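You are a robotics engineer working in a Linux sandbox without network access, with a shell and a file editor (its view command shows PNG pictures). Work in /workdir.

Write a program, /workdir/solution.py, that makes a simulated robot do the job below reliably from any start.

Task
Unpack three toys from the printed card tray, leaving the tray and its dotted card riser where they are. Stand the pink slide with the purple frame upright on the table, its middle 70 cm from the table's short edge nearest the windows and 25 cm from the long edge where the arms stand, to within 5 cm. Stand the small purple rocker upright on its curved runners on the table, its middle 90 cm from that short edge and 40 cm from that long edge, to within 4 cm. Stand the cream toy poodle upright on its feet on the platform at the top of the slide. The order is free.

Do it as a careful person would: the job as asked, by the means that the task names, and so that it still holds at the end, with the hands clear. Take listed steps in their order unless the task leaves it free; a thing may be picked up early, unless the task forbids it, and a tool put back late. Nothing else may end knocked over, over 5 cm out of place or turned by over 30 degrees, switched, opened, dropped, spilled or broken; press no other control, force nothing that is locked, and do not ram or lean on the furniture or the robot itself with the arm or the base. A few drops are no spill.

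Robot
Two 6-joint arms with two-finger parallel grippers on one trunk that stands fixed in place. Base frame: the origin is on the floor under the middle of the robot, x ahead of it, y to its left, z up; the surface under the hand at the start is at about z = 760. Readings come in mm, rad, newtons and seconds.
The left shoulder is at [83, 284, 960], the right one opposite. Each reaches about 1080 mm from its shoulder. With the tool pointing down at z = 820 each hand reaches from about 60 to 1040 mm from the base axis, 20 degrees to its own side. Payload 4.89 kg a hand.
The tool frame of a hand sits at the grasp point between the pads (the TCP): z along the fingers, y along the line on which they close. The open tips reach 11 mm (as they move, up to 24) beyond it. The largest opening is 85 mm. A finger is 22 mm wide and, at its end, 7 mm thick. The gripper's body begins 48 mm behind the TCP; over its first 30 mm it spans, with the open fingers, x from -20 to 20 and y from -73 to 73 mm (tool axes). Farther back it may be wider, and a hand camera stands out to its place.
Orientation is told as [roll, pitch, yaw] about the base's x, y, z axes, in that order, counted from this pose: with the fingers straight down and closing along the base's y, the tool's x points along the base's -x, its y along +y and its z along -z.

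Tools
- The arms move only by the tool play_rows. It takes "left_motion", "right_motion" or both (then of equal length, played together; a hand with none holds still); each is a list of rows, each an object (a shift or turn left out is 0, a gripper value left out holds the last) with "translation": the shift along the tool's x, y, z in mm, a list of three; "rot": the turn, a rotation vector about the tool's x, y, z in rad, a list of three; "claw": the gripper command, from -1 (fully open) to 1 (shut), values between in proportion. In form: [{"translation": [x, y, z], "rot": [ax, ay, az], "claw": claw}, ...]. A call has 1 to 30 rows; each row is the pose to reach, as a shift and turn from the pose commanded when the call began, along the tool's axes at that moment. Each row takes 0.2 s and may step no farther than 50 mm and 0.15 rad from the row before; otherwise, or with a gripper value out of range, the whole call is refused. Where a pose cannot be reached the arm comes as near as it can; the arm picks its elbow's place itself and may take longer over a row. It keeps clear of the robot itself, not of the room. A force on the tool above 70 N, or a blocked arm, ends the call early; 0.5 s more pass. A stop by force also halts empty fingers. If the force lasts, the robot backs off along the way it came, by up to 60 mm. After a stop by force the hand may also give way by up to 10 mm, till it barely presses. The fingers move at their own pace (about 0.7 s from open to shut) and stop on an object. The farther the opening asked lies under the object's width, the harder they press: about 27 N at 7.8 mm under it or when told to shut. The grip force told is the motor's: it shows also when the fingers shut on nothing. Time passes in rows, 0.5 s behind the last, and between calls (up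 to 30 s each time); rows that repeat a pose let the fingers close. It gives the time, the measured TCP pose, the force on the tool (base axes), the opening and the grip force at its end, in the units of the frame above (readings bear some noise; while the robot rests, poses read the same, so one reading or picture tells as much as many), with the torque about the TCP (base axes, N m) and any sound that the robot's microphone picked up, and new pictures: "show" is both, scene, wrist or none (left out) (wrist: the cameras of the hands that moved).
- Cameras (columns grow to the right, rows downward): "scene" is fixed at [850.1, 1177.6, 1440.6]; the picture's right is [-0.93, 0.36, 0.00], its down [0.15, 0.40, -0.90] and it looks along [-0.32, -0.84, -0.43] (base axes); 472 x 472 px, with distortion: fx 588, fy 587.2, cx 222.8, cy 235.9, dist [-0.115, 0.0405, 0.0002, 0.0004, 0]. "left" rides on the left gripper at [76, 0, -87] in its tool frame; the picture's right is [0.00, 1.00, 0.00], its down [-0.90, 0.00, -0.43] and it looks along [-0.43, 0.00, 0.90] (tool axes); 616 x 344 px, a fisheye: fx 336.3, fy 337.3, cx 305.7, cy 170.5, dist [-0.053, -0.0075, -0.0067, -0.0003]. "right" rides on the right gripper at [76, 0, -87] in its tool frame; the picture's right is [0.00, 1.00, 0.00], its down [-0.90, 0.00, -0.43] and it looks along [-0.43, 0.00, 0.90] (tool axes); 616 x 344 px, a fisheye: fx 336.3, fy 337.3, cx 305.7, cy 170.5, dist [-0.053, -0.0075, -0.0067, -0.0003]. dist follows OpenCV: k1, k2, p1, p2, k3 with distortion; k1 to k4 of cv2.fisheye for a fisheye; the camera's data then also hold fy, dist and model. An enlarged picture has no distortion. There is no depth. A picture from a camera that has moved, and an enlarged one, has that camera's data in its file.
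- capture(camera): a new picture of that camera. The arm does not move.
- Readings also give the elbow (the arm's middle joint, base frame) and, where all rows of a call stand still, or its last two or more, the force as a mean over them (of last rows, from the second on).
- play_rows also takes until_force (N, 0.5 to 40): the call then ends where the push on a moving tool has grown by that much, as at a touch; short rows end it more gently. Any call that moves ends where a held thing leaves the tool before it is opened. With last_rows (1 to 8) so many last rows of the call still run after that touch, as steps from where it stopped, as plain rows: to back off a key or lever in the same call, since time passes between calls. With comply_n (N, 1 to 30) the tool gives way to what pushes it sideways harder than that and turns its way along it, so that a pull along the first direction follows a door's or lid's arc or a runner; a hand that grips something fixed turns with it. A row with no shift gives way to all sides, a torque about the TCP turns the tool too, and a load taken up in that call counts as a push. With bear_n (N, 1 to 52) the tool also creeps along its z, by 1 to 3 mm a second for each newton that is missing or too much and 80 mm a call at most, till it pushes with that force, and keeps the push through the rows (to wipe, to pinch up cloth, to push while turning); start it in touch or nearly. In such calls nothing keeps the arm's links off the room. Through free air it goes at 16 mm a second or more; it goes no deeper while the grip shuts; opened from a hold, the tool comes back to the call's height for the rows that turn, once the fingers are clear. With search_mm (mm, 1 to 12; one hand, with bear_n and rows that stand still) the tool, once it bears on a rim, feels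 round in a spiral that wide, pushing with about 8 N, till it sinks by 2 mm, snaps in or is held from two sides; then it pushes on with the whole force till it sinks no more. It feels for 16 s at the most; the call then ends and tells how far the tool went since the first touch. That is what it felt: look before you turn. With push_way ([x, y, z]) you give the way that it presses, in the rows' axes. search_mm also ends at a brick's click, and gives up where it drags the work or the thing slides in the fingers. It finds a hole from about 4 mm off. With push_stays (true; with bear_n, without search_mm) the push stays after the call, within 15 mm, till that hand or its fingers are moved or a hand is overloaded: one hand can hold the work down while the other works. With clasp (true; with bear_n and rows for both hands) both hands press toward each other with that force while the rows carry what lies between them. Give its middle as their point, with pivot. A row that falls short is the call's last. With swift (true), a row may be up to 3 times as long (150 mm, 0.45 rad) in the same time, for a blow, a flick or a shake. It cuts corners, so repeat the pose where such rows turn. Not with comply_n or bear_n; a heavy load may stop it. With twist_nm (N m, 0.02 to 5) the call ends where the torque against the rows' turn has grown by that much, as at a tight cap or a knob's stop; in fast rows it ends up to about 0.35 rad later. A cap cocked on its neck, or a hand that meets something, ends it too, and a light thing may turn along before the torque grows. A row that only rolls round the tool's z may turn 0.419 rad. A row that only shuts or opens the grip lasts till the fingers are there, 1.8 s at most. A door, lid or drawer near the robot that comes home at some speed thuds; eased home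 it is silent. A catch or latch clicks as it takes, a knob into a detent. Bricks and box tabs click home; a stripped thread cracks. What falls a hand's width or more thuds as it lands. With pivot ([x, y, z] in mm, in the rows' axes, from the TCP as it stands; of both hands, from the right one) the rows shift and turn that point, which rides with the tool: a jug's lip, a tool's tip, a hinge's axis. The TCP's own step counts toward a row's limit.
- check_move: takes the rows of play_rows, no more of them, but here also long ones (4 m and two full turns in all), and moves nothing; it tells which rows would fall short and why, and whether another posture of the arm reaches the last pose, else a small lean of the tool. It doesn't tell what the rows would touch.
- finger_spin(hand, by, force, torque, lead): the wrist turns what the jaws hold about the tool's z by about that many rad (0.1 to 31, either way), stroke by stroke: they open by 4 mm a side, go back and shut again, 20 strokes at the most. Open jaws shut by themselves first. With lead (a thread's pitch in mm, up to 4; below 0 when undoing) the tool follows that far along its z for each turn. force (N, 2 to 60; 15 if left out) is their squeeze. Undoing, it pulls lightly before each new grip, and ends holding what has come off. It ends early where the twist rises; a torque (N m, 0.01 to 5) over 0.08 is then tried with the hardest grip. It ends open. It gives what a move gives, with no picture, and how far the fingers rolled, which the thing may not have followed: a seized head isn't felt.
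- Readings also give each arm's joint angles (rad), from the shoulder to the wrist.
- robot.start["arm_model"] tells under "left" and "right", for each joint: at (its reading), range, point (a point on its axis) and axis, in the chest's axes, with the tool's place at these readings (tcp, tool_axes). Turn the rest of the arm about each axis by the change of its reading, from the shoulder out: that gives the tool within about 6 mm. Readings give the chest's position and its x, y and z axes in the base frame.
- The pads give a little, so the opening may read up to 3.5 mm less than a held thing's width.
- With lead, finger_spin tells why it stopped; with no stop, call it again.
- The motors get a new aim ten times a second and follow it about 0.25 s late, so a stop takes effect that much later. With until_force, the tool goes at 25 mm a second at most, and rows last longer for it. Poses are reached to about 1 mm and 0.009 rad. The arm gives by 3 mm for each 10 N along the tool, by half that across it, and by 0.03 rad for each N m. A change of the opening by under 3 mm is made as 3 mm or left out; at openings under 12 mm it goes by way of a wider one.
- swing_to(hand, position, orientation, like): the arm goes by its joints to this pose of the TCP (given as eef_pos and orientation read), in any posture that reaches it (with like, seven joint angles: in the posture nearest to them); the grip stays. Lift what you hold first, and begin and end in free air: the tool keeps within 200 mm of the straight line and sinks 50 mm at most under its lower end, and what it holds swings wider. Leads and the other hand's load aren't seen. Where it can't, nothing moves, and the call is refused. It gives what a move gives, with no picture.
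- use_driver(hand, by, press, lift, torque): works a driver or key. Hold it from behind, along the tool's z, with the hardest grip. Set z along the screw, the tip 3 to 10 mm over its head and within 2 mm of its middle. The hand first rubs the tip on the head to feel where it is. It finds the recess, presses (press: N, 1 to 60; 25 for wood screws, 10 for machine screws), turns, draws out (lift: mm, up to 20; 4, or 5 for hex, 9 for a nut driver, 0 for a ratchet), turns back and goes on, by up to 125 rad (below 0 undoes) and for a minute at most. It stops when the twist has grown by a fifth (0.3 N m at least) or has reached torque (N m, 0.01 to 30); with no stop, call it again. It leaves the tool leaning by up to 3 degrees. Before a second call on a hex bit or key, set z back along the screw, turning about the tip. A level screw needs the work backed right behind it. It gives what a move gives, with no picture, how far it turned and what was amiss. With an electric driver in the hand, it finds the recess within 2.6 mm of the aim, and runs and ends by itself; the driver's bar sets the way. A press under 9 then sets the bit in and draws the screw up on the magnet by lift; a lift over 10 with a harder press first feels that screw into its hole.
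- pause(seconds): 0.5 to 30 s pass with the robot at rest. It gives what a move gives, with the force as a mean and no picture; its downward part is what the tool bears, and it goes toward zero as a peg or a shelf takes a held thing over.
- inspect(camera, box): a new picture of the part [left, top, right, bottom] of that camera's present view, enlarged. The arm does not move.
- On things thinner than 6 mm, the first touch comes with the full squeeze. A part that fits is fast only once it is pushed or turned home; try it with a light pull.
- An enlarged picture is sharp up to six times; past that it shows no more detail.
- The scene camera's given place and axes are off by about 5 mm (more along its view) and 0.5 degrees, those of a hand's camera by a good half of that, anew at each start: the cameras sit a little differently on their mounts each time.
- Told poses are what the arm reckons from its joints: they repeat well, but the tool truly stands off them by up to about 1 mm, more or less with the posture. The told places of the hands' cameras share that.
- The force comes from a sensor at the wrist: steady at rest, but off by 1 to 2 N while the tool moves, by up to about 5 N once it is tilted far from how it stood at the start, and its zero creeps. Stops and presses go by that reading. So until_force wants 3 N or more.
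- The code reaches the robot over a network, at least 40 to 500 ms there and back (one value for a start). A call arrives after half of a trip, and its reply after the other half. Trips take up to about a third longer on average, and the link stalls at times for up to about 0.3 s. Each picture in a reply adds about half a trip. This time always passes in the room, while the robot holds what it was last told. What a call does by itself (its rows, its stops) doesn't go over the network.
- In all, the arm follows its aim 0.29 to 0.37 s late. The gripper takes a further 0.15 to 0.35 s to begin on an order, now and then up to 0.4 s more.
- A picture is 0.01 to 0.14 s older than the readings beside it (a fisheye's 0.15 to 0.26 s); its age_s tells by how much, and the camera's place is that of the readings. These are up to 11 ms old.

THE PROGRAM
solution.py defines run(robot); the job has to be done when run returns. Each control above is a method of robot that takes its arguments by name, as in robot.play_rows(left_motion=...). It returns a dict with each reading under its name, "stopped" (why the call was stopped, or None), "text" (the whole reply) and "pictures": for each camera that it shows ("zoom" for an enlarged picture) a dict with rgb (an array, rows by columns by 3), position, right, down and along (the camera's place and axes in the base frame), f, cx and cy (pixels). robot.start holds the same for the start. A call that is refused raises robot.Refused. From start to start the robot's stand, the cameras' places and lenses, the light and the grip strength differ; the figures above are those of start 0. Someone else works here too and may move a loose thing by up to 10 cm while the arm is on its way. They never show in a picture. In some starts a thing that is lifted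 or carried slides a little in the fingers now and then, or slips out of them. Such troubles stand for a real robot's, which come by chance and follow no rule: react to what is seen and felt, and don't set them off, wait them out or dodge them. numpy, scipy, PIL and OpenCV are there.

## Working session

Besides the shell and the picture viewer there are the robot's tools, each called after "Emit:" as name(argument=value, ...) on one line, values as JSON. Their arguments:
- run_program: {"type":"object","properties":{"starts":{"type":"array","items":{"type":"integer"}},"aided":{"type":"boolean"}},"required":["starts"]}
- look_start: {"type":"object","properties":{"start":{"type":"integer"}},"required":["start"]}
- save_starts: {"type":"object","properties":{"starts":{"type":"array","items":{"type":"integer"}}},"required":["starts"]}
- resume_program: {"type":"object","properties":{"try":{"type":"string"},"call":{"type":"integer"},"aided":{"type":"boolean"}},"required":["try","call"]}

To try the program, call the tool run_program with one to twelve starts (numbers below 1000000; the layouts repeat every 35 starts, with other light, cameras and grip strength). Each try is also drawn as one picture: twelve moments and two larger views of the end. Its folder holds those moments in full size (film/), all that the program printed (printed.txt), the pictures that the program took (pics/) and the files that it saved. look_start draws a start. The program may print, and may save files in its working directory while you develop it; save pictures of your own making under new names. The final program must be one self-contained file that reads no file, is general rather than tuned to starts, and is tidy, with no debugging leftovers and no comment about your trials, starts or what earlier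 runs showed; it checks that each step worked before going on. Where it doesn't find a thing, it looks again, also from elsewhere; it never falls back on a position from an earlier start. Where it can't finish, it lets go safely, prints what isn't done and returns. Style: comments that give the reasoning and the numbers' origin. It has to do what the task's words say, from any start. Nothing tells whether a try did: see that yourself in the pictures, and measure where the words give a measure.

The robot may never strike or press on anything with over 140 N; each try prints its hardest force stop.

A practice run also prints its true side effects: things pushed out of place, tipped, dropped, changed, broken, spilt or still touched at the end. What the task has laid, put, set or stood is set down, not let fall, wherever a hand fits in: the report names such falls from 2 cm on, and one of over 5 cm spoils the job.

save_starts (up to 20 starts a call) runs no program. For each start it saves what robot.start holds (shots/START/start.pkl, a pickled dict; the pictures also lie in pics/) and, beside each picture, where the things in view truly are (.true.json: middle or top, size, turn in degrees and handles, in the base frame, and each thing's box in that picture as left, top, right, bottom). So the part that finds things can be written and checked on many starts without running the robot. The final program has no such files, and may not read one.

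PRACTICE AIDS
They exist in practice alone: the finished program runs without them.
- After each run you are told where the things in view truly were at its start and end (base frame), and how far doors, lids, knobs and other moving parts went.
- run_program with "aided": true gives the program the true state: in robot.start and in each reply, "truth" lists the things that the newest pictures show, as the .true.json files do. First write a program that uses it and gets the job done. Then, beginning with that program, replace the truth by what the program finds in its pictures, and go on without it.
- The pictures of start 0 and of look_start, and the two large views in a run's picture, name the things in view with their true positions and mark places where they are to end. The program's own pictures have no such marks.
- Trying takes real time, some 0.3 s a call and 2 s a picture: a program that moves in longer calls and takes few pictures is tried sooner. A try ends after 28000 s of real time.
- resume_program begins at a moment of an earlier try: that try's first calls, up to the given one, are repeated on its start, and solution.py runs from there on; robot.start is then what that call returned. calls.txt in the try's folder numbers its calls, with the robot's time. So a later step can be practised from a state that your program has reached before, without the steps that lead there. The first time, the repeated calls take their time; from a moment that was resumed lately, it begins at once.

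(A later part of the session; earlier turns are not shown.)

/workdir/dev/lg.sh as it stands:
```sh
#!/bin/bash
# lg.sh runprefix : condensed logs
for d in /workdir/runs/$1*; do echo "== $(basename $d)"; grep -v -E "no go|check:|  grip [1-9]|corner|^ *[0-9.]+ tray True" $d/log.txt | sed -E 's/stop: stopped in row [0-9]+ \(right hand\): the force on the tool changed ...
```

Emit:
run_program(starts=[411,30,566,586,590,221,217,547])

```text
start 411: the program ran to its end; ended at 459 s after 262 calls; force stops 0; side effects: none; picture: runs/034_start411/film.png
truly, at the start (base frame, mm): toy rocker middle [360.0, 120.0, 809.0], turned 72.0 degrees; marble table centre top [780.0, 110.0, 760.0], turned 90.0 degrees; toy slide middle [488.0, 148.0, 794.0], turned 72.0 degrees; marble table window end top [700.0, -430.0, 760.0], turned 90.0 degrees; toy poodle middle [378.0, 187.0, 811.0], turned -80.0 degrees; slide platform top [490.0, 211.0, 794.0], turned 72.0 degrees; tray corner tab middle [414.0, 524.0, 817.0], turned to 30.0 degrees (shut 0.0, open 85.0); cut plastic tie middle [518.0, 347.0, 765.0], turned 90.0 degrees; cut plastic tie middle [529.0, 375.0, 765.0], turned 90.0 degrees; tray side flap middle [550.0, 501.0, 792.0], turned to 41.0 degrees (shut 0.0, open 85.0); cut plastic tie middle [523.0, 410.0, 765.0], turned 90.0 degrees; cut plastic tie middle [449.0, 420.0, 765.0], turned 90.0 degrees; printed card tray middle [476.0, 253.0, 808.0], turned 72.0 degrees; cut plastic tie middle [543.0, 440.0, 765.0], turned 90.0 degrees; tray front flap middle [613.0, 219.0, 771.0], turned to 14.0 degrees (shut 0.0, open 85.0); tray front tab middle [673.0, 452.0, 774.0], turned to 38.0 degrees (shut 0.0, open 85.0)
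truly, at the end (base frame, mm): toy rocker middle [747.0, -1.0, 783.0], turned 30.0 degrees; marble table centre top [780.0, 110.0, 760.0], turned 90.0 degrees; toy slide middle [595.0, -204.0, 829.0], turned 45.0 degrees; marble table window end top [700.0, -430.0, 760.0], turned 90.0 degrees; toy poodle middle [640.0, -160.0, 865.0], turned -135.0 degrees; slide platform top [638.0, -161.0, 847.0], turned 45.0 degrees; blue dress doll head middle [723.0, -400.0, 774.0], turned to 0.9 degrees (shut 0.0, open 50.0); blue dress doll left arm middle [759.0, -384.0, 769.0], turned to -18.9 degrees (shut 0.0, open 170.0); blue dress doll left hair lock middle [743.0, -386.0, 762.0], turned to 0.0 degrees (shut 0.0, open 80.0); blue dress doll left hair lock end middle [763.0, -380.0, 763.0], turned to -0.0 degrees (shut 0.0, open 130.0); blue dress doll left leg middle [797.0, -392.0, 784.0], turned to 37.0 degrees (shut 0.0, open 90.0); blue dress doll middle [760.0, -400.0, 773.0], turned 90.0 degrees; blue dress doll right leg middle [797.0, -408.0, 785.0], turned to 39.0 degrees (shut 0.0, open 90.0); blue dress doll right arm middle [759.0, -416.0, 769.0], turned to -18.7 degrees (shut 0.0, open 170.0); blue dress doll right hair lock middle [743.0, -420.0, 762.0], turned to -0.0 degrees (shut 0.0, open 80.0); blue dress doll right hair lock end middle [765.0, -433.0, 763.0], turned to 0.0 degrees (shut 0.0, open 130.0)
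truly, parts that move: tray corner tab turns from 0 (shut) to 85 (open) degrees: 30 at the start, 30 to 30 on the way, 30 at the end; tray side flap turns from 0 (shut) to 85 (open) degrees: 41 at the start, 41 to 41.1 on the way, 41.1 at the end; tray front flap turns from 0 (shut) to 85 (open) degrees: 14 at the start, 14 to 14 on the way, 14 at the end; tray front tab turns from 0 (shut) to 85 (open) degrees: 38 at the start, 38 to 38 on the way, 38 at the end; blue dress doll head turns from 0 (shut) to 50 (open) degrees: 0.9 at the start, 0.9 to 0.9 on the way, 0.9 at the end; blue dress doll right hair lock end turns from 0 (shut) to 130 (open) degrees: 0 at the start, 0 to 0 on the way, 0 at the end; blue dress doll right hair lock turns from 0 (shut) to 80 (open) degrees: -0 at the start, -0 to -0 on the way, -0 at the end; blue dress doll right arm turns from 0 (shut) to 170 (open) degrees: -18.7 at the start, -18.7 to -18.7 on the way, -18.7 at the end
All three toys stand where they should.

start 30: the program ran to its end; ended at 448 s after 259 calls; force stops 0; side effects: none; picture: runs/034_start30/film.png
truly, at the start (base frame, mm): toy rocker middle [310.0, 120.0, 809.0], turned 72.0 degrees; marble table centre top [730.0, 110.0, 760.0], turned 90.0 degrees; toy slide middle [438.0, 148.0, 794.0], turned 72.0 degrees; marble table window end top [650.0, -430.0, 760.0], turned 90.0 degrees; toy poodle middle [328.0, 186.0, 811.0], turned -80.0 degrees; slide platform top [440.0, 211.0, 794.0], turned 72.0 degrees; printed card tray middle [427.0, 253.0, 808.0], turned 72.0 degrees; tray front flap middle [563.0, 219.0, 771.0], turned to 14.0 degrees (shut 0.0, open 85.0); cut plastic tie middle [468.0, 347.0, 765.0], turned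 90.0 degrees; cut plastic tie middle [479.0, 374.0, 765.0], turned 90.0 degrees; cut plastic tie middle [473.0, 409.0, 765.0], turned 90.0 degrees; cut plastic tie middle [493.0, 440.0, 765.0], turned 90.0 degrees; cut plastic tie middle [399.0, 420.0, 765.0], turned 90.0 degrees; dotted card riser middle [306.0, 153.0, 777.0], turned 72.0 degrees; tray side flap middle [500.0, 500.0, 792.0], turned to 41.0 degrees (shut 0.0, open 85.0); tray front tab middle [623.0, 452.0, 774.0], turned to 38.0 degrees (shut 0.0, open 85.0)
truly, at the end (base frame, mm): toy rocker middle [691.0, 2.0, 783.0], turned 45.0 degrees; marble table centre top [730.0, 110.0, 760.0], turned 90.0 degrees; toy slide middle [542.0, -202.0, 829.0], turned 45.0 degrees; marble table window end top [650.0, -430.0, 760.0], turned 90.0 degrees; toy poodle middle [586.0, -157.0, 865.0], turned -137.0 degrees; slide platform top [584.0, -160.0, 847.0], turned 45.0 degrees; blue dress doll head middle [673.0, -400.0, 774.0], turned to 0.9 degrees (shut 0.0, open 50.0); blue dress doll left arm middle [709.0, -384.0, 769.0], turned to -18.9 degrees (shut 0.0, open 170.0); blue dress doll left hair lock middle [693.0, -386.0, 762.0], turned to 0.0 degrees (shut 0.0, open 80.0); blue dress doll left hair lock end middle [713.0, -380.0, 763.0], turned to -0.0 degrees (shut 0.0, open 130.0); blue dress doll left leg middle [747.0, -392.0, 784.0], turned to 37.0 degrees (shut 0.0, open 90.0); blue dress doll middle [710.0, -400.0, 773.0], turned 90.0 degrees; blue dress doll right leg middle [746.0, -408.0, 785.0], turned to 39.0 degrees (shut 0.0, open 90.0); blue dress doll right arm middle [709.0, -416.0, 769.0], turned to -18.7 degrees (shut 0.0, open 170.0); blue dress doll right hair lock middle [693.0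, -420.0, 762.0], turned to -0.0 degrees (shut 0.0, open 80.0); blue dress doll right hair lock end middle [715.0, -434.0, 763.0], turned to 0.0 degrees (shut 0.0, open 130.0)
truly, parts that move: tray front flap turns from 0 (shut) to 85 (open) degrees: 14 at the start, 14 to 14 on the way, 14 at the end; tray side flap turns from 0 (shut) to 85 (open) degrees: 41 at the start, 41 to 41.1 on the way, 41.1 at the end; tray front tab turns from 0 (shut) to 85 (open) degrees: 38 at the start, 38 to 38 on the way, 38 at the end; tray corner tab turns from 0 (shut) to 85 (open) degrees: 30 at the start, 30 to 30 on the way, 30 at the end; blue dress doll right hair lock end turns from 0 (shut) to 130 (open) degrees: 0 at the start, 0 to 0 on the way, 0 at the end; blue dress doll head turns from 0 (shut) to 50 (open) degrees: 0.9 at the start, 0.9 to 0.9 on the way, 0.9 at the end; blue dress doll right arm turns from 0 (shut) to 170 (open) degrees: -18.7 at the start, -18.7 to -18.7 on the way, -18.7 at the end; blue dress doll right leg turns from 0 (shut) to 90 (open) degrees: 39 at the start, 39 to 39 on the way, 39 at the end
All three toys stand where they should.

start 566: the program ran to its end; ended at 505 s after 260 calls; force stops 0; side effects: none; picture: runs/034_start566/film.png
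truly, at the start (base frame, mm): toy rocker middle [260.0, 70.0, 809.0], turned 72.0 degrees; marble table centre top [680.0, 60.0, 760.0], turned 90.0 degrees; toy slide middle [388.0, 98.0, 794.0], turned 72.0 degrees; marble table window end top [600.0, -480.0, 760.0], turned 90.0 degrees; toy poodle middle [278.0, 136.0, 811.0], turned -80.0 degrees; slide platform top [390.0, 161.0, 794.0], turned 72.0 degrees; tray front tab middle [573.0, 402.0, 774.0], turned to 38.0 degrees (shut 0.0, open 85.0); big doll head middle [746.0, 322.0, 775.0], turned to -0.0 degrees (shut 0.0, open 50.0); red dress doll head middle [873.0, 220.0, 870.0], turned to 0.3 degrees (shut 0.0, open 50.0); tray side flap middle [450.0, 450.0, 792.0], turned to 41.0 degrees (shut 0.0, open 85.0); tray front flap middle [513.0, 169.0, 771.0], turned to 14.0 degrees (shut 0.0, open 85.0); cut plastic tie middle [429.0, 324.0, 765.0], turned 90.0 degrees; cut plastic tie middle [443.0, 390.0, 765.0], turned 90.0 degrees; cut plastic tie middle [423.0, 359.0, 765.0], turned 90.0 degrees; red dress doll right arm middle [895.0, 207.0, 876.0], turned to 45.5 degrees (shut 0.0, open 170.0); cut plastic tie middle [418.0, 297.0, 765.0], turned 90.0 degrees
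truly, at the end (base frame, mm): toy rocker middle [653.0, -49.0, 783.0], turned 60.0 degrees; marble table centre top [680.0, 60.0, 760.0], turned 90.0 degrees; toy slide middle [499.0, -252.0, 829.0], turned 44.0 degrees; marble table window end top [600.0, -480.0, 760.0], turned 90.0 degrees; toy poodle middle [542.0, -210.0, 865.0], turned -137.0 degrees; slide platform top [542.0, -209.0, 847.0], turned 44.0 degrees; blue dress doll head middle [623.0, -450.0, 774.0], turned to 0.9 degrees (shut 0.0, open 50.0); blue dress doll left arm middle [659.0, -434.0, 769.0], turned to -18.9 degrees (shut 0.0, open 170.0); blue dress doll left hair lock middle [643.0, -436.0, 762.0], turned to 0.0 degrees (shut 0.0, open 80.0); blue dress doll left hair lock end middle [663.0, -430.0, 763.0], turned to -0.0 degrees (shut 0.0, open 130.0); blue dress doll left leg middle [697.0, -442.0, 784.0], turned to 37.0 degrees (shut 0.0, open 90.0); blue dress doll middle [660.0, -450.0, 773.0], turned 90.0 degrees; blue dress doll right leg middle [696.0, -458.0, 785.0], turned to 39.0 degrees (shut 0.0, open 90.0); blue dress doll right arm middle [659.0, -466.0, 769.0], turned to -18.7 degrees (shut 0.0, open 170.0); blue dress doll right hair lock middle [643.0, -470.0, 762.0], turned to -0.0 degrees (shut 0.0, open 80.0); blue dress doll right hair lock end middle [665.0, -484.0, 763.0], turned to 0.0 degrees (shut 0.0, open 130.0)
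truly, parts that move: tray front tab turns from 0 (shut) to 85 (open) degrees: 38 at the start, 38 to 38 on the way, 38 at the end; big doll head turns from 0 (shut) to 50 (open) degrees: -0 at the start, -0 to -0 on the way, -0 at the end; red dress doll head turns from 0 (shut) to 50 (open) degrees: 0.3 at the start, 0.3 to 0.3 on the way, 0.3 at the end; tray side flap turns from 0 (shut) to 85 (open) degrees: 41 at the start, 41 to 41.1 on the way, 41.1 at the end; tray front flap turns from 0 (shut) to 85 (open) degrees: 14 at the start, 14 to 14 on the way, 14 at the end; red dress doll right arm turns from 0 (shut) to 170 (open) degrees: 45.5 at the start, 45.5 to 45.5 on the way, 45.5 at the end; blue dress doll head turns from 0 (shut) to 50 (open) degrees: 0.9 at the start, 0.9 to 0.9 on the way, 0.9 at the end; blue dress doll left arm turns from 0 (shut) to 170 (open) degrees: -18.9 at the start, -18.9 to -18.9 on the way, -18.9 at the end
All three toys stand where they should.

start 586: the program ran to its end; ended at 692 s after 359 calls; force stops 0; side effects: none; picture: runs/034_start586/film.png
truly, at the start (base frame, mm): toy rocker middle [360.0, 120.0, 809.0], turned 72.0 degrees; marble table centre top [780.0, 110.0, 760.0], turned 90.0 degrees; toy slide middle [488.0, 148.0, 794.0], turned 72.0 degrees; marble table window end top [700.0, -430.0, 760.0], turned 90.0 degrees; toy poodle middle [378.0, 186.0, 811.0], turned -80.0 degrees; slide platform top [490.0, 211.0, 794.0], turned 72.0 degrees; tray front tab middle [673.0, 452.0, 774.0], turned to 38.0 degrees (shut 0.0, open 85.0); cut plastic tie middle [611.0, 371.0, 765.0], turned 90.0 degrees; tray side flap middle [550.0, 500.0, 792.0], turned to 41.0 degrees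 (shut 0.0, open 85.0); big doll head middle [846.0, 372.0, 775.0], turned to -0.0 degrees (shut 0.0, open 50.0); cut plastic tie middle [543.0, 440.0, 765.0], turned 90.0 degrees; cut plastic tie middle [529.0, 374.0, 765.0], turned 90.0 degrees; tray front flap middle [613.0, 219.0, 771.0], turned to 14.0 degrees (shut 0.0, open 85.0); cut plastic tie middle [523.0, 409.0, 765.0], turned 90.0 degrees; cut plastic tie middle [518.0, 347.0, 765.0], turned 90.0 degrees; red dress doll head middle [973.0, 270.0, 870.0], turned to 0.3 degrees (shut 0.0, open 50.0)
truly, at the end (base frame, mm): toy rocker middle [753.0, 0.0, 783.0], turned 30.0 degrees; marble table centre top [780.0, 110.0, 760.0], turned 90.0 degrees; toy slide middle [602.0, -198.0, 829.0], turned 179.0 degrees; marble table window end top [700.0, -430.0, 760.0], turned 90.0 degrees; toy poodle middle [542.0, -197.0, 865.0], turned -171.0 degrees; slide platform top [541.0, -197.0, 847.0], turned 179.0 degrees; blue dress doll head middle [723.0, -400.0, 774.0], turned to 0.9 degrees (shut 0.0, open 50.0); blue dress doll left hair lock middle [743.0, -386.0, 762.0], turned to 0.0 degrees (shut 0.0, open 80.0); blue dress doll left arm middle [759.0, -384.0, 769.0], turned to -18.9 degrees (shut 0.0, open 170.0); blue dress doll middle [760.0, -400.0, 773.0], turned 90.0 degrees; blue dress doll left hair lock end middle [763.0, -380.0, 763.0], turned to -0.0 degrees (shut 0.0, open 130.0); blue dress doll right hair lock middle [743.0, -420.0, 762.0], turned to -0.0 degrees (shut 0.0, open 80.0); blue dress doll right arm middle [759.0, -416.0, 769.0], turned to -18.7 degrees (shut 0.0, open 170.0); blue dress doll left leg middle [797.0, -392.0, 784.0], turned to 37.0 degrees (shut 0.0, open 90.0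); blue dress doll right leg middle [796.0, -408.0, 785.0], turned to 39.0 degrees (shut 0.0, open 90.0); blue dress doll right hair lock end middle [765.0, -434.0, 763.0], turned to 0.0 degrees (shut 0.0, open 130.0)
truly, parts that move: tray front tab turns from 0 (shut) to 85 (open) degrees: 38 at the start, 38 to 38 on the way, 38 at the end; tray side flap turns from 0 (shut) to 85 (open) degrees: 41 at the start, 41 to 41 on the way, 41 at the end; big doll head turns from 0 (shut) to 50 (open) degrees: -0 at the start, -0 to -0 on the way, -0 at the end; tray front flap turns from 0 (shut) to 85 (open) degrees: 14 at the start, 14 to 14 on the way, 14 at the end; red dress doll head turns from 0 (shut) to 50 (open) degrees: 0.3 at the start, 0.3 to 0.3 on the way, 0.3 at the end; blue dress doll head turns from 0 (shut) to 50 (open) degrees: 0.9 at the start, 0.9 to 0.9 on the way, 0.9 at the end; blue dress doll left hair lock turns from 0 (shut) to 80 (open) degrees: 0 at the start, 0 to 0 on the way, 0 at the end; blue dress doll left arm turns from 0 (shut) to 170 (open) degrees: -18.9 at the start, -18.9 to -18.9 on the way, -18.9 at the end
All three toys stand where they should.

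start 590: the program ran to its end; ended at 718 s after 392 calls; force stops 0; side effects: none; picture: runs/034_start590/film.png
truly, at the start (base frame, mm): toy rocker middle [310.0, 120.0, 809.0], turned 72.0 degrees; marble table centre top [730.0, 110.0, 760.0], turned 90.0 degrees; toy slide middle [438.0, 148.0, 794.0], turned 72.0 degrees; marble table window end top [650.0, -430.0, 760.0], turned 90.0 degrees; toy poodle middle [328.0, 186.0, 811.0], turned -80.0 degrees; slide platform top [440.0, 211.0, 794.0], turned 72.0 degrees; cut plastic tie middle [561.0, 371.0, 765.0], turned 90.0 degrees; tray side flap middle [500.0, 500.0, 792.0], turned to 41.0 degrees (shut 0.0, open 85.0); cut plastic tie middle [479.0, 374.0, 765.0], turned 90.0 degrees; cut plastic tie middle [468.0, 347.0, 765.0], turned 90.0 degrees; cut plastic tie middle [473.0, 409.0, 765.0], turned 90.0 degrees; tray front tab middle [623.0, 452.0, 774.0], turned to 38.0 degrees (shut 0.0, open 85.0); cut plastic tie middle [493.0, 440.0, 765.0], turned 90.0 degrees; tray front flap middle [563.0, 219.0, 771.0], turned to 14.0 degrees (shut 0.0, open 85.0); cut plastic tie middle [399.0, 420.0, 765.0], turned 90.0 degrees; tray corner tab middle [364.0, 524.0, 817.0], turned to 30.0 degrees (shut 0.0, open 85.0)
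truly, at the end (base frame, mm): toy rocker middle [311.0, 120.0, 809.0], turned 73.0 degrees; marble table centre top [730.0, 110.0, 760.0], turned 90.0 degrees; toy slide middle [464.0, 144.0, 794.0], turned 73.0 degrees; marble table window end top [650.0, -430.0, 760.0], turned 90.0 degrees; toy poodle middle [329.0, 187.0, 811.0], turned -80.0 degrees; slide platform top [465.0, 207.0, 794.0], turned 73.0 degrees; dotted card riser middle [307.0, 153.0, 777.0], turned 72.0 degrees; printed card tray middle [427.0, 253.0, 808.0], turned 72.0 degrees; tray front flap middle [564.0, 219.0, 771.0], turned to 14.7 degrees (shut 0.0, open 85.0); cut plastic tie middle [468.0, 347.0, 765.0], turned 90.0 degrees; cut plastic tie middle [479.0, 375.0, 765.0], turned 90.0 degrees; cut plastic tie middle [399.0, 420.0, 765.0], turned 90.0 degrees; cut plastic tie middle [473.0, 409.0, 765.0], turned 90.0 degrees; cut plastic tie middle [561.0, 372.0, 765.0], turned 90.0 degrees; cut plastic tie middle [493.0, 440.0, 765.0], turned 90.0 degrees; tray corner tab middle [364.0, 524.0, 817.0], turned to 30.0 degrees (shut 0.0, open 85.0)
truly, parts that move: tray side flap turns from 0 (shut) to 85 (open) degrees: 41 at the start, 41 to 41.1 on the way, 41.1 at the end; tray front tab turns from 0 (shut) to 85 (open) degrees: 38 at the start, 38 to 38 on the way, 38 at the end; tray front flap turns from 0 (shut) to 85 (open) degrees: 14 at the start, 14 to 14.7 on the way, 14.7 at the end; tray corner tab turns from 0 (shut) to 85 (open) degrees: 30 at the start, 30 to 30 on the way, 30 at the end; blue dress doll head turns from 0 (shut) to 50 (open) degrees: 0.9 at the start, 0.9 to 0.9 on the way, 0.9 at the end; blue dress doll left arm turns from 0 (shut) to 170 (open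) degrees: -18.9 at the start, -18.9 to -18.9 on the way, -18.9 at the end; blue dress doll left hair lock turns from 0 (shut) to 80 (open) degrees: 0 at the start, 0 to 0 on the way, 0 at the end; blue dress doll left leg turns from 0 (shut) to 90 (open) degrees: 37 at the start, 37 to 37 on the way, 37 at the end
Not in place: slide, rocker, poodle

start 221: the program ran to its end; ended at 507 s after 257 calls; force stops 0; side effects: none; picture: runs/034_start221/film.png
truly, at the start (base frame, mm): toy rocker middle [260.0, 70.0, 809.0], turned 72.0 degrees; marble table centre top [680.0, 60.0, 760.0], turned 90.0 degrees; toy slide middle [388.0, 98.0, 794.0], turned 72.0 degrees; marble table window end top [600.0, -480.0, 760.0], turned 90.0 degrees; toy poodle middle [278.0, 136.0, 811.0], turned -80.0 degrees; slide platform top [390.0, 161.0, 794.0], turned 72.0 degrees; blue dress doll left leg middle [697.0, -442.0, 784.0], turned to 37.0 degrees (shut 0.0, open 90.0); blue dress doll right leg middle [696.0, -458.0, 785.0], turned to 39.0 degrees (shut 0.0, open 90.0); blue dress doll left arm middle [659.0, -434.0, 769.0], turned to -18.9 degrees (shut 0.0, open 170.0); blue dress doll left hair lock end middle [663.0, -430.0, 763.0], turned to -0.0 degrees (shut 0.0, open 130.0); blue dress doll middle [660.0, -450.0, 773.0], turned 90.0 degrees; blue dress doll left hair lock middle [643.0, -436.0, 762.0], turned to 0.0 degrees (shut 0.0, open 80.0); blue dress doll head middle [623.0, -450.0, 774.0], turned to 0.9 degrees (shut 0.0, open 50.0); blue dress doll right arm middle [659.0, -466.0, 769.0], turned to -18.7 degrees (shut 0.0, open 170.0); blue dress doll right hair lock middle [643.0, -470.0, 762.0], turned to -0.0 degrees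 (shut 0.0, open 80.0); blue dress doll right hair lock end middle [665.0, -484.0, 763.0], turned to 0.0 degrees (shut 0.0, open 130.0)
truly, at the end (base frame, mm): toy rocker middle [645.0, -50.0, 783.0], turned 61.0 degrees; marble table centre top [680.0, 60.0, 760.0], turned 90.0 degrees; toy slide middle [494.0, -252.0, 829.0], turned 45.0 degrees; marble table window end top [600.0, -480.0, 760.0], turned 90.0 degrees; toy poodle middle [537.0, -207.0, 865.0], turned -134.0 degrees; slide platform top [537.0, -209.0, 847.0], turned 45.0 degrees; blue dress doll head middle [623.0, -450.0, 774.0], turned to 0.9 degrees (shut 0.0, open 50.0); blue dress doll left arm middle [659.0, -434.0, 769.0], turned to -18.9 degrees (shut 0.0, open 170.0); blue dress doll left hair lock middle [643.0, -436.0, 762.0], turned to 0.0 degrees (shut 0.0, open 80.0); blue dress doll left hair lock end middle [663.0, -430.0, 763.0], turned to -0.0 degrees (shut 0.0, open 130.0); blue dress doll left leg middle [697.0, -442.0, 784.0], turned to 37.0 degrees (shut 0.0, open 90.0); blue dress doll middle [660.0, -450.0, 773.0], turned 90.0 degrees; blue dress doll right leg middle [696.0, -458.0, 785.0], turned to 39.0 degrees (shut 0.0, open 90.0); blue dress doll right arm middle [659.0, -466.0, 769.0], turned to -18.7 degrees (shut 0.0, open 170.0); blue dress doll right hair lock middle [643.0, -470.0, 762.0], turned to -0.0 degrees (shut 0.0, open 80.0); blue dress doll right hair lock end middle [665.0, -484.0, 763.0], turned to 0.0 degrees (shut 0.0, open 130.0)
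truly, parts that move: blue dress doll left leg turns from 0 (shut) to 90 (open) degrees: 37 at the start, 37 to 37 on the way, 37 at the end; blue dress doll right leg turns from 0 (shut) to 90 (open) degrees: 39 at the start, 39 to 39 on the way, 39 at the end; blue dress doll left arm turns from 0 (shut) to 170 (open) degrees: -18.9 at the start, -18.9 to -18.9 on the way, -18.9 at the end; blue dress doll left hair lock end turns from 0 (shut) to 130 (open) degrees: -0 at the start, -0 to -0 on the way, -0 at the end; blue dress doll left hair lock turns from 0 (shut) to 80 (open) degrees: 0 at the start, 0 to 0 on the way, 0 at the end; blue dress doll head turns from 0 (shut) to 50 (open) degrees: 0.9 at the start, 0.9 to 0.9 on the way, 0.9 at the end; blue dress doll right arm turns from 0 (shut) to 170 (open) degrees: -18.7 at the start, -18.7 to -18.7 on the way, -18.7 at the end; blue dress doll right hair lock turns from 0 (shut) to 80 (open) degrees: -0 at the start, -0 to -0 on the way, -0 at the end
All three toys stand where they should.

start 217: the program ran to its end; ended at 533 s after 277 calls; force stops 0; side effects: none; picture: runs/034_start217/film.png
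truly, at the start (base frame, mm): toy rocker middle [310.0, 70.0, 809.0], turned 72.0 degrees; marble table centre top [730.0, 60.0, 760.0], turned 90.0 degrees; toy slide middle [438.0, 98.0, 794.0], turned 72.0 degrees; marble table window end top [650.0, -480.0, 760.0], turned 90.0 degrees; toy poodle middle [328.0, 136.0, 811.0], turned -80.0 degrees; slide platform top [440.0, 161.0, 794.0], turned 72.0 degrees; tray front flap middle [563.0, 169.0, 771.0], turned to 14.0 degrees (shut 0.0, open 85.0); cut plastic tie middle [468.0, 297.0, 765.0], turned 90.0 degrees; printed card tray middle [427.0, 203.0, 808.0], turned 72.0 degrees; cut plastic tie middle [479.0, 324.0, 765.0], turned 90.0 degrees; cut plastic tie middle [473.0, 359.0, 765.0], turned 90.0 degrees; cut plastic tie middle [493.0, 390.0, 765.0], turned 90.0 degrees; tray side flap middle [500.0, 450.0, 792.0], turned to 41.0 degrees (shut 0.0, open 85.0); cut plastic tie middle [399.0, 370.0, 765.0], turned 90.0 degrees; tray front tab middle [623.0, 402.0, 774.0], turned to 38.0 degrees (shut 0.0, open 85.0); dotted card riser middle [306.0, 103.0, 777.0], turned 72.0 degrees
truly, at the end (base frame, mm): toy rocker middle [699.0, -46.0, 783.0], turned 31.0 degrees; marble table centre top [730.0, 60.0, 760.0], turned 90.0 degrees; toy slide middle [546.0, -252.0, 829.0], turned 58.0 degrees; marble table window end top [650.0, -480.0, 760.0], turned 90.0 degrees; toy poodle middle [578.0, -200.0, 865.0], turned -123.0 degrees; slide platform top [578.0, -200.0, 847.0], turned 58.0 degrees; blue dress doll head middle [673.0, -450.0, 774.0], turned to 0.9 degrees (shut 0.0, open 50.0); blue dress doll left arm middle [709.0, -434.0, 769.0], turned to -18.9 degrees (shut 0.0, open 170.0);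 blue dress doll left hair lock middle [693.0, -436.0, 762.0], turned to 0.0 degrees (shut 0.0, open 80.0); blue dress doll left hair lock end middle [713.0, -430.0, 763.0], turned to -0.0 degrees (shut 0.0, open 130.0); blue dress doll middle [710.0, -450.0, 773.0], turned 90.0 degrees; blue dress doll left leg middle [747.0, -442.0, 784.0], turned to 37.0 degrees (shut 0.0, open 90.0); blue dress doll right leg middle [746.0, -458.0, 785.0], turned to 39.0 degrees (shut 0.0, open 90.0); blue dress doll right arm middle [709.0, -466.0, 769.0], turned to -18.7 degrees (shut 0.0, open 170.0); blue dress doll right hair lock middle [693.0, -470.0, 762.0], turned to -0.0 degrees (shut 0.0, open 80.0); blue dress doll right hair lock end middle [715.0, -484.0, 763.0], turned to 0.0 degrees (shut 0.0, open 130.0)
truly, parts that move: tray front flap turns from 0 (shut) to 85 (open) degrees: 14 at the start, 13.7 to 14 on the way, 13.7 at the end; tray side flap turns from 0 (shut) to 85 (open) degrees: 41 at the start, 41 to 41.1 on the way, 41.1 at the end; tray front tab turns from 0 (shut) to 85 (open) degrees: 38 at the start, 38 to 38 on the way, 38 at the end; blue dress doll head turns from 0 (shut) to 50 (open) degrees: 0.9 at the start, 0.9 to 0.9 on the way, 0.9 at the end; blue dress doll right leg turns from 0 (shut) to 90 (open) degrees: 39 at the start, 39 to 39 on the way, 39 at the end; blue dress doll right hair lock end turns from 0 (shut) to 130 (open) degrees: 0 at the start, 0 to 0 on the way, 0 at the end; blue dress doll right hair lock turns from 0 (shut) to 80 (open) degrees: -0 at the start, -0 to -0 on the way, -0 at the end; blue dress doll left leg turns from 0 (shut) to 90 (open) degrees: 37 at the start, 37 to 37 on the way, 37 at the end
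All three toys stand where they should.

start 547: the program ran to its end; ended at 528 s after 279 calls; force stops 0; side effects: none; picture: runs/034_start547/film.png
truly, at the start (base frame, mm): toy rocker middle [360.0, 120.0, 809.0], turned 72.0 degrees; marble table centre top [780.0, 110.0, 760.0], turned 90.0 degrees; toy slide middle [488.0, 148.0, 794.0], turned 72.0 degrees; marble table window end top [700.0, -430.0, 760.0], turned 90.0 degrees; toy poodle middle [378.0, 186.0, 811.0], turned -80.0 degrees; slide platform top [490.0, 211.0, 794.0], turned 72.0 degrees; cut plastic tie middle [529.0, 374.0, 765.0], turned 90.0 degrees; cut plastic tie middle [518.0, 347.0, 765.0], turned 90.0 degrees; tray side flap middle [550.0, 500.0, 792.0], turned to 41.0 degrees (shut 0.0, open 85.0); cut plastic tie middle [523.0, 409.0, 765.0], turned 90.0 degrees; cut plastic tie middle [543.0, 440.0, 765.0], turned 90.0 degrees; tray corner tab middle [414.0, 524.0, 817.0], turned to 30.0 degrees (shut 0.0, open 85.0); printed card tray middle [477.0, 253.0, 808.0], turned 72.0 degrees; cut plastic tie middle [449.0, 420.0, 765.0], turned 90.0 degrees; tray front flap middle [613.0, 219.0, 771.0], turned to 14.0 degrees (shut 0.0, open 85.0); tray front tab middle [673.0, 452.0, 774.0], turned to 38.0 degrees (shut 0.0, open 85.0)
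truly, at the end (base frame, mm): toy rocker middle [749.0, -1.0, 783.0], turned 15.0 degrees; marble table centre top [780.0, 110.0, 760.0], turned 90.0 degrees; toy slide middle [596.0, -203.0, 829.0], turned 45.0 degrees; marble table window end top [700.0, -430.0, 760.0], turned 90.0 degrees; toy poodle middle [640.0, -159.0, 865.0], turned -134.0 degrees; slide platform top [639.0, -160.0, 847.0], turned 45.0 degrees; blue dress doll head middle [723.0, -400.0, 774.0], turned to 0.9 degrees (shut 0.0, open 50.0); blue dress doll left arm middle [759.0, -384.0, 769.0], turned to -18.9 degrees (shut 0.0, open 170.0); blue dress doll left hair lock middle [743.0, -386.0, 762.0], turned to 0.0 degrees (shut 0.0, open 80.0); blue dress doll left hair lock end middle [763.0, -380.0, 763.0], turned to -0.0 degrees (shut 0.0, open 130.0); blue dress doll left leg middle [797.0, -392.0, 784.0], turned to 37.0 degrees (shut 0.0, open 90.0); blue dress doll middle [760.0, -400.0, 773.0], turned 90.0 degrees; blue dress doll right leg middle [796.0, -408.0, 785.0], turned to 39.0 degrees (shut 0.0, open 90.0); blue dress doll right arm middle [759.0, -416.0, 769.0], turned to -18.7 degrees (shut 0.0, open 170.0); blue dress doll right hair lock middle [743.0, -420.0, 762.0], turned to -0.0 degrees (shut 0.0, open 80.0); blue dress doll right hair lock end middle [765.0, -434.0, 763.0], turned to 0.0 degrees (shut 0.0, open 130.0)
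truly, parts that move: tray side flap turns from 0 (shut) to 85 (open) degrees: 41 at the start, 41 to 41.1 on the way, 41.1 at the end; tray corner tab turns from 0 (shut) to 85 (open) degrees: 30 at the start, 30 to 30 on the way, 30 at the end; tray front flap turns from 0 (shut) to 85 (open) degrees: 14 at the start, 14 to 14 on the way, 14 at the end; tray front tab turns from 0 (shut) to 85 (open) degrees: 38 at the start, 38 to 38 on the way, 38 at the end; blue dress doll head turns from 0 (shut) to 50 (open) degrees: 0.9 at the start, 0.9 to 0.9 on the way, 0.9 at the end; blue dress doll left hair lock turns from 0 (shut) to 80 (open) degrees: 0 at the start, 0 to 0 on the way, 0 at the end; blue dress doll left arm turns from 0 (shut) to 170 (open) degrees: -18.9 at the start, -18.9 to -18.9 on the way, -18.9 at the end; blue dress doll left hair lock end turns from 0 (shut) to 130 (open) degrees: -0 at the start, -0 to -0 on the way, -0 at the end
All three toys stand where they should.
```

```bash
cd /workdir; dev/lg.sh 034_start590 150 | head -90; dev/lg.sh 034_start586 150 | grep -vE "same"
```

```text
== 034_start590
 47.4 identify @0 slide 4 c0.29 [441 151 769] y73 t86
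 47.4 identify @1 rocker 4 c0.27 [308 116 780] y71 t89
 47.4 identify @2 poodle 4 c0.22 [325 188 781] y101 t0
 82.9 identify @3 slide 3 c0.27 [437 151 777] y72 t88
 89.8 confirm @4 slide c0.33 [442 149 777] y76 t88
 91.8 #57 touch F [0.5, -1.5, 1.2] at [452.7, 216.3, 831.7]
 93.1 PICK slide site 0 w65.0 y [10. 0. 0.] z [ 0. 9. -5.] x [-0. 5. 9.] c0.0 False
 115.8 identify @5 slide 3 c0.29 [434 151 776] y72 t88
 123.0 confirm @6 slide c0.38 [440 149 776] y76 t88
 123.0 PICK slide site 0 w65.0 y [10. 0. 0.] z [ 0. 9. -5.] x [-0. 5. 9.] c0.0 False
 145.9 identify @7 slide 3 c0.35 [434 152 774] y72 t87
 154.5 #94 touch F [1.5, -1.7, 3.0] at [449.7, 214.7, 834.0]
 155.6 PICK slide site 0 w65.0 y [10. 0. 0.] z [ 0. 9. -5.] x [-0. 5. 9.] c0.0 False
 178.4 identify @8 slide 3 c0.27 [436 151 775] y72 t85
 185.3 confirm @9 slide c0.33 [439 151 775] y75 t85
 190.6 grip 0 -> 63.6 22.9 z 802.7
 190.6 PICK slide site 0 w65.0 y [10. 0. 0.] z [ 0. 9. -5.] x [-0. 5. 9.] c0.0 True
 192.1 #116 stop: stopped in row 5 (right hand): the held thing left the tool; F [0.4, -1.2, 0.7] at [469.7, 206.8, 869.1]
 193.7 grip 0 -> 0.0 20.2 z 869.1
 216.3 identify @10 slide 3 c0.28 [464 149 772] y73 t88
 248.3 identify @11 rocker 3 c0.27 [314 121 780] y74 t90
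 279.1 identify @12 poodle 3 c0.29 [329 187 787] y101 t7
 289.3 confirm @13 slide c0.32 [471 146 772] y78 t88
 289.3 PICK slide site 0 w65.0 y [10. 0. 0.] z [ 0. 9. -5.] x [-0. 5. 9.] c0.0 False
 312.3 identify @14 slide 3 c0.29 [463 148 777] y73 t88
 319.2 confirm @15 slide c0.33 [468 146 777] y76 t88
 321.1 #191 touch F [1.0, -0.9, 1.6] at [479.0, 213.9, 831.2]
 322.2 PICK slide site 0 w65.0 y [10. 0. 0.] z [ 0. 9. -5.] x [-0. 5. 9.] c0.0 False
 345.0 identify @16 slide 3 c0.28 [459 148 776] y72 t87
 352.6 confirm @17 slide c0.30 [468 147 776] y75 t87
 352.6 PICK slide site 0 w65.0 y [10. 0. 0.] z [ 0. 9. -5.] x [-0. 5. 9.] c0.0 False
 375.8 identify @18 rocker 3 c0.28 [312 120 786] y72 t87
 375.8 NO MOVE rocker
 408.5 identify @19 poodle 3 c0.25 [329 186 781] y101 t0
 438.7 identify @20 slide 3 c0.29 [459 149 777] y72 t87
 448.2 #258 touch F [1.2, -1.7, 3.7] at [476.3, 213.1, 832.8]
 449.3 PICK slide site 0 w65.0 y [10. 0. 0.] z [ 0. 9. -5.] x [-0. 5. 9.] c0.0 False
 472.1 identify @21 slide 3 c0.29 [464 147 772] y73 t84
 472.1 NO MOVE slide
 503.6 identify @22 rocker 3 c0.27 [314 120 780] y73 t90
 503.6 NO MOVE rocker
 536.5 identify @23 poodle 3 c0.29 [329 186 781] y100 t0
 566.8 identify @24 slide 3 c0.27 [462 147 776] y72 t85
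 566.8 NO MOVE slide
 591.8 identify @25 rocker 3 c0.28 [313 120 780] y73 t89
 591.8 NO MOVE rocker
 624.2 identify @26 poodle 3 c0.30 [330 186 781] y101 t0
 654.2 identify @27 slide 3 c0.33 [463 147 772] y72 t85
 654.2 NO MOVE slide
 685.7 identify @28 rocker 3 c0.27 [314 120 780] y75 t90
 685.7 NO MOVE rocker
 717.8 identify @29 poodle 3 c0.27 [329 186 781] y100 t0
 717.8 end cpu 48
== 034_start586
 54.6 identify @0 slide 4 c0.52 [486 148 794] y72 t89
 54.6 identify @1 rocker 4 c0.16 [360 121 810] y71 t89
 54.6 identify @2 poodle 4 c0.08 [378 187 811] y100 t0
 92.7 identify @3 slide 3 c0.32 [487 148 794] y72 t89
 102.7 confirm @4 slide c0.23 [491 149 794] y74 t89
 108.7 grip 0 -> 65.1 40.9 z 820.0
 108.7 PICK slide site 0 w65.0 y [10. 0. 0.] z [ 0. 9. -5.] x [-0. 5. 9.] c0.0 True
 110.9 in_hand @5 CHANGED w 65.1 [503 143 834] y72 t112
 110.9 replan [ 550 -230 792] y60 t89
 135.5 #72 touch F [0.1, 0.4, 1.8] at [590.9, -179.1, 827.1]
 135.5 SET slide True [ 550 -229 789] y60 t90
 163.5 identify @10 slide 3 c0.46 [ 552 -230 792] y59 t89
 173.2 confirm @11 slide c0.72 NONE
 173.2 PICK slide site 0 w65.0 y [10. 0. 0.] z [ 0. 9. -5.] x [-0. 5. 9.] c0.0 False
 193.7 identify @12 slide 3 c1.21 [ 551 -317 792] y57 t90
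 206.3 confirm @13 slide c0.09 [ 553 -317 792] y57 t90
 212.2 grip 0 -> 65.1 40.8 z 817.7
 212.2 PICK slide site 0 w65.0 y [10. 0. 0.] z [ 0. 9. -5.] x [-0. 5. 9.] c0.0 True
 222.5 in_hand @17 CHANGED w 63.7 [ 590 -259 885] y147 t34
 222.5 replan [ 600 -200 829] y180 t0
 236.4 #128 touch F [-0.5, 3.0, 0.6] at [535.5, -171.6, 824.2]
 236.4 SET slide True [ 600 -200 828] y-180 t0
 270.4 identify @20 slide 3 c0.34 [ 602 -198 829] y179 t0
 298.1 identify @21 rocker 3 c0.18 [359 120 810] y72 t89
 305.5 confirm @22 rocker c0.09 [359 119 810] y73 t89
 310.7 grip 0 -> 25.5 41.1 z 822.4
 310.7 PICK rocker site 0 w25.3 y [ 0. 0. 10.] z [ 0. 10. 0.] x [-10. 0. 0.] c0.0 True
 319.3 #172 stop: stopped in row 11 (right hand): the held thing left the tool F [-1.1, 0.9, 0.3] at [643.3, 89.4, 821.1]
 320.4 grip 0 -> 0.0 32.7 z 821.2
 352.1 identify @25 rocker 3 c0.20 [614 107 778] y107 t90
 384.1 identify @26 poodle 3 c0.07 [377 187 811] y99 t0
 391.2 confirm @27 rocker c0.13 [613 106 778] y107 t90
 396.6 grip 0 -> 25.5 40.6 z 790.0
 396.6 PICK rocker site 0 w25.3 y [ 0. 0. 10.] z [ 0. 10. 0.] x [-10. 0. 0.] c0.0 True
 408.7 #218 touch F [-0.4, 0.6, 1.9] at [719.0, -35.7, 789.7]
 408.7 SET rocker True [711 -31 778] y60 t89
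 443.2 identify @31 rocker 3 c0.14 [712 -32 778] y61 t89
 454.8 confirm @32 rocker c0.16 [708 -31 778] y56 t89
 460.5 grip 0 -> 42.7 40.3 z 794.5
 460.5 PICK rocker site 1 w42.4 y [10. 0. 0.] z [ 0. 9. -5.] x [-0. 5. 9.] c0.9 True
 476.8 #253 touch F [-0.1, 0.0, -0.3] at [759.5, -15.3, 804.9]
 476.8 SET rocker True [752 -1 783] y30 t0
 505.8 identify @38 rocker 3 c0.11 [752 0 782] y30 t0
 533.1 identify @39 poodle 3 c0.08 [377 187 811] y100 t0
 543.1 confirm @40 poodle c0.07 [376 188 811] y99 t0
 549.3 grip 0 -> 45.8 40.7 z 825.2
 549.3 PICK poodle site 0 w46.0 y [10. 0. 0.] z [ 0. -0. -10.] x [ 0. 10. -0.] c0.4 True
 563.3 confirm @41 slide c0.24 [ 602 -199 829] y178 t0
 573.9 #299 touch F [-0.4, 0.4, 1.1] at [541.6, -196.6, 880.1]
 573.9 SET poodle True [ 542 -197 866] y-1 t0
 598.5 identify @42 poodle 3 c0.23 [ 541 -197 866] y10 t0
 632.0 identify @43 slide 3 c0.28 [ 602 -197 829] y179 t0
 659.0 identify @44 rocker 3 c0.12 [752 0 782] y30 t0
 691.7 identify @45 poodle 3 c0.24 [ 541 -197 866] y9 t0
 691.7 end cpu 35
```

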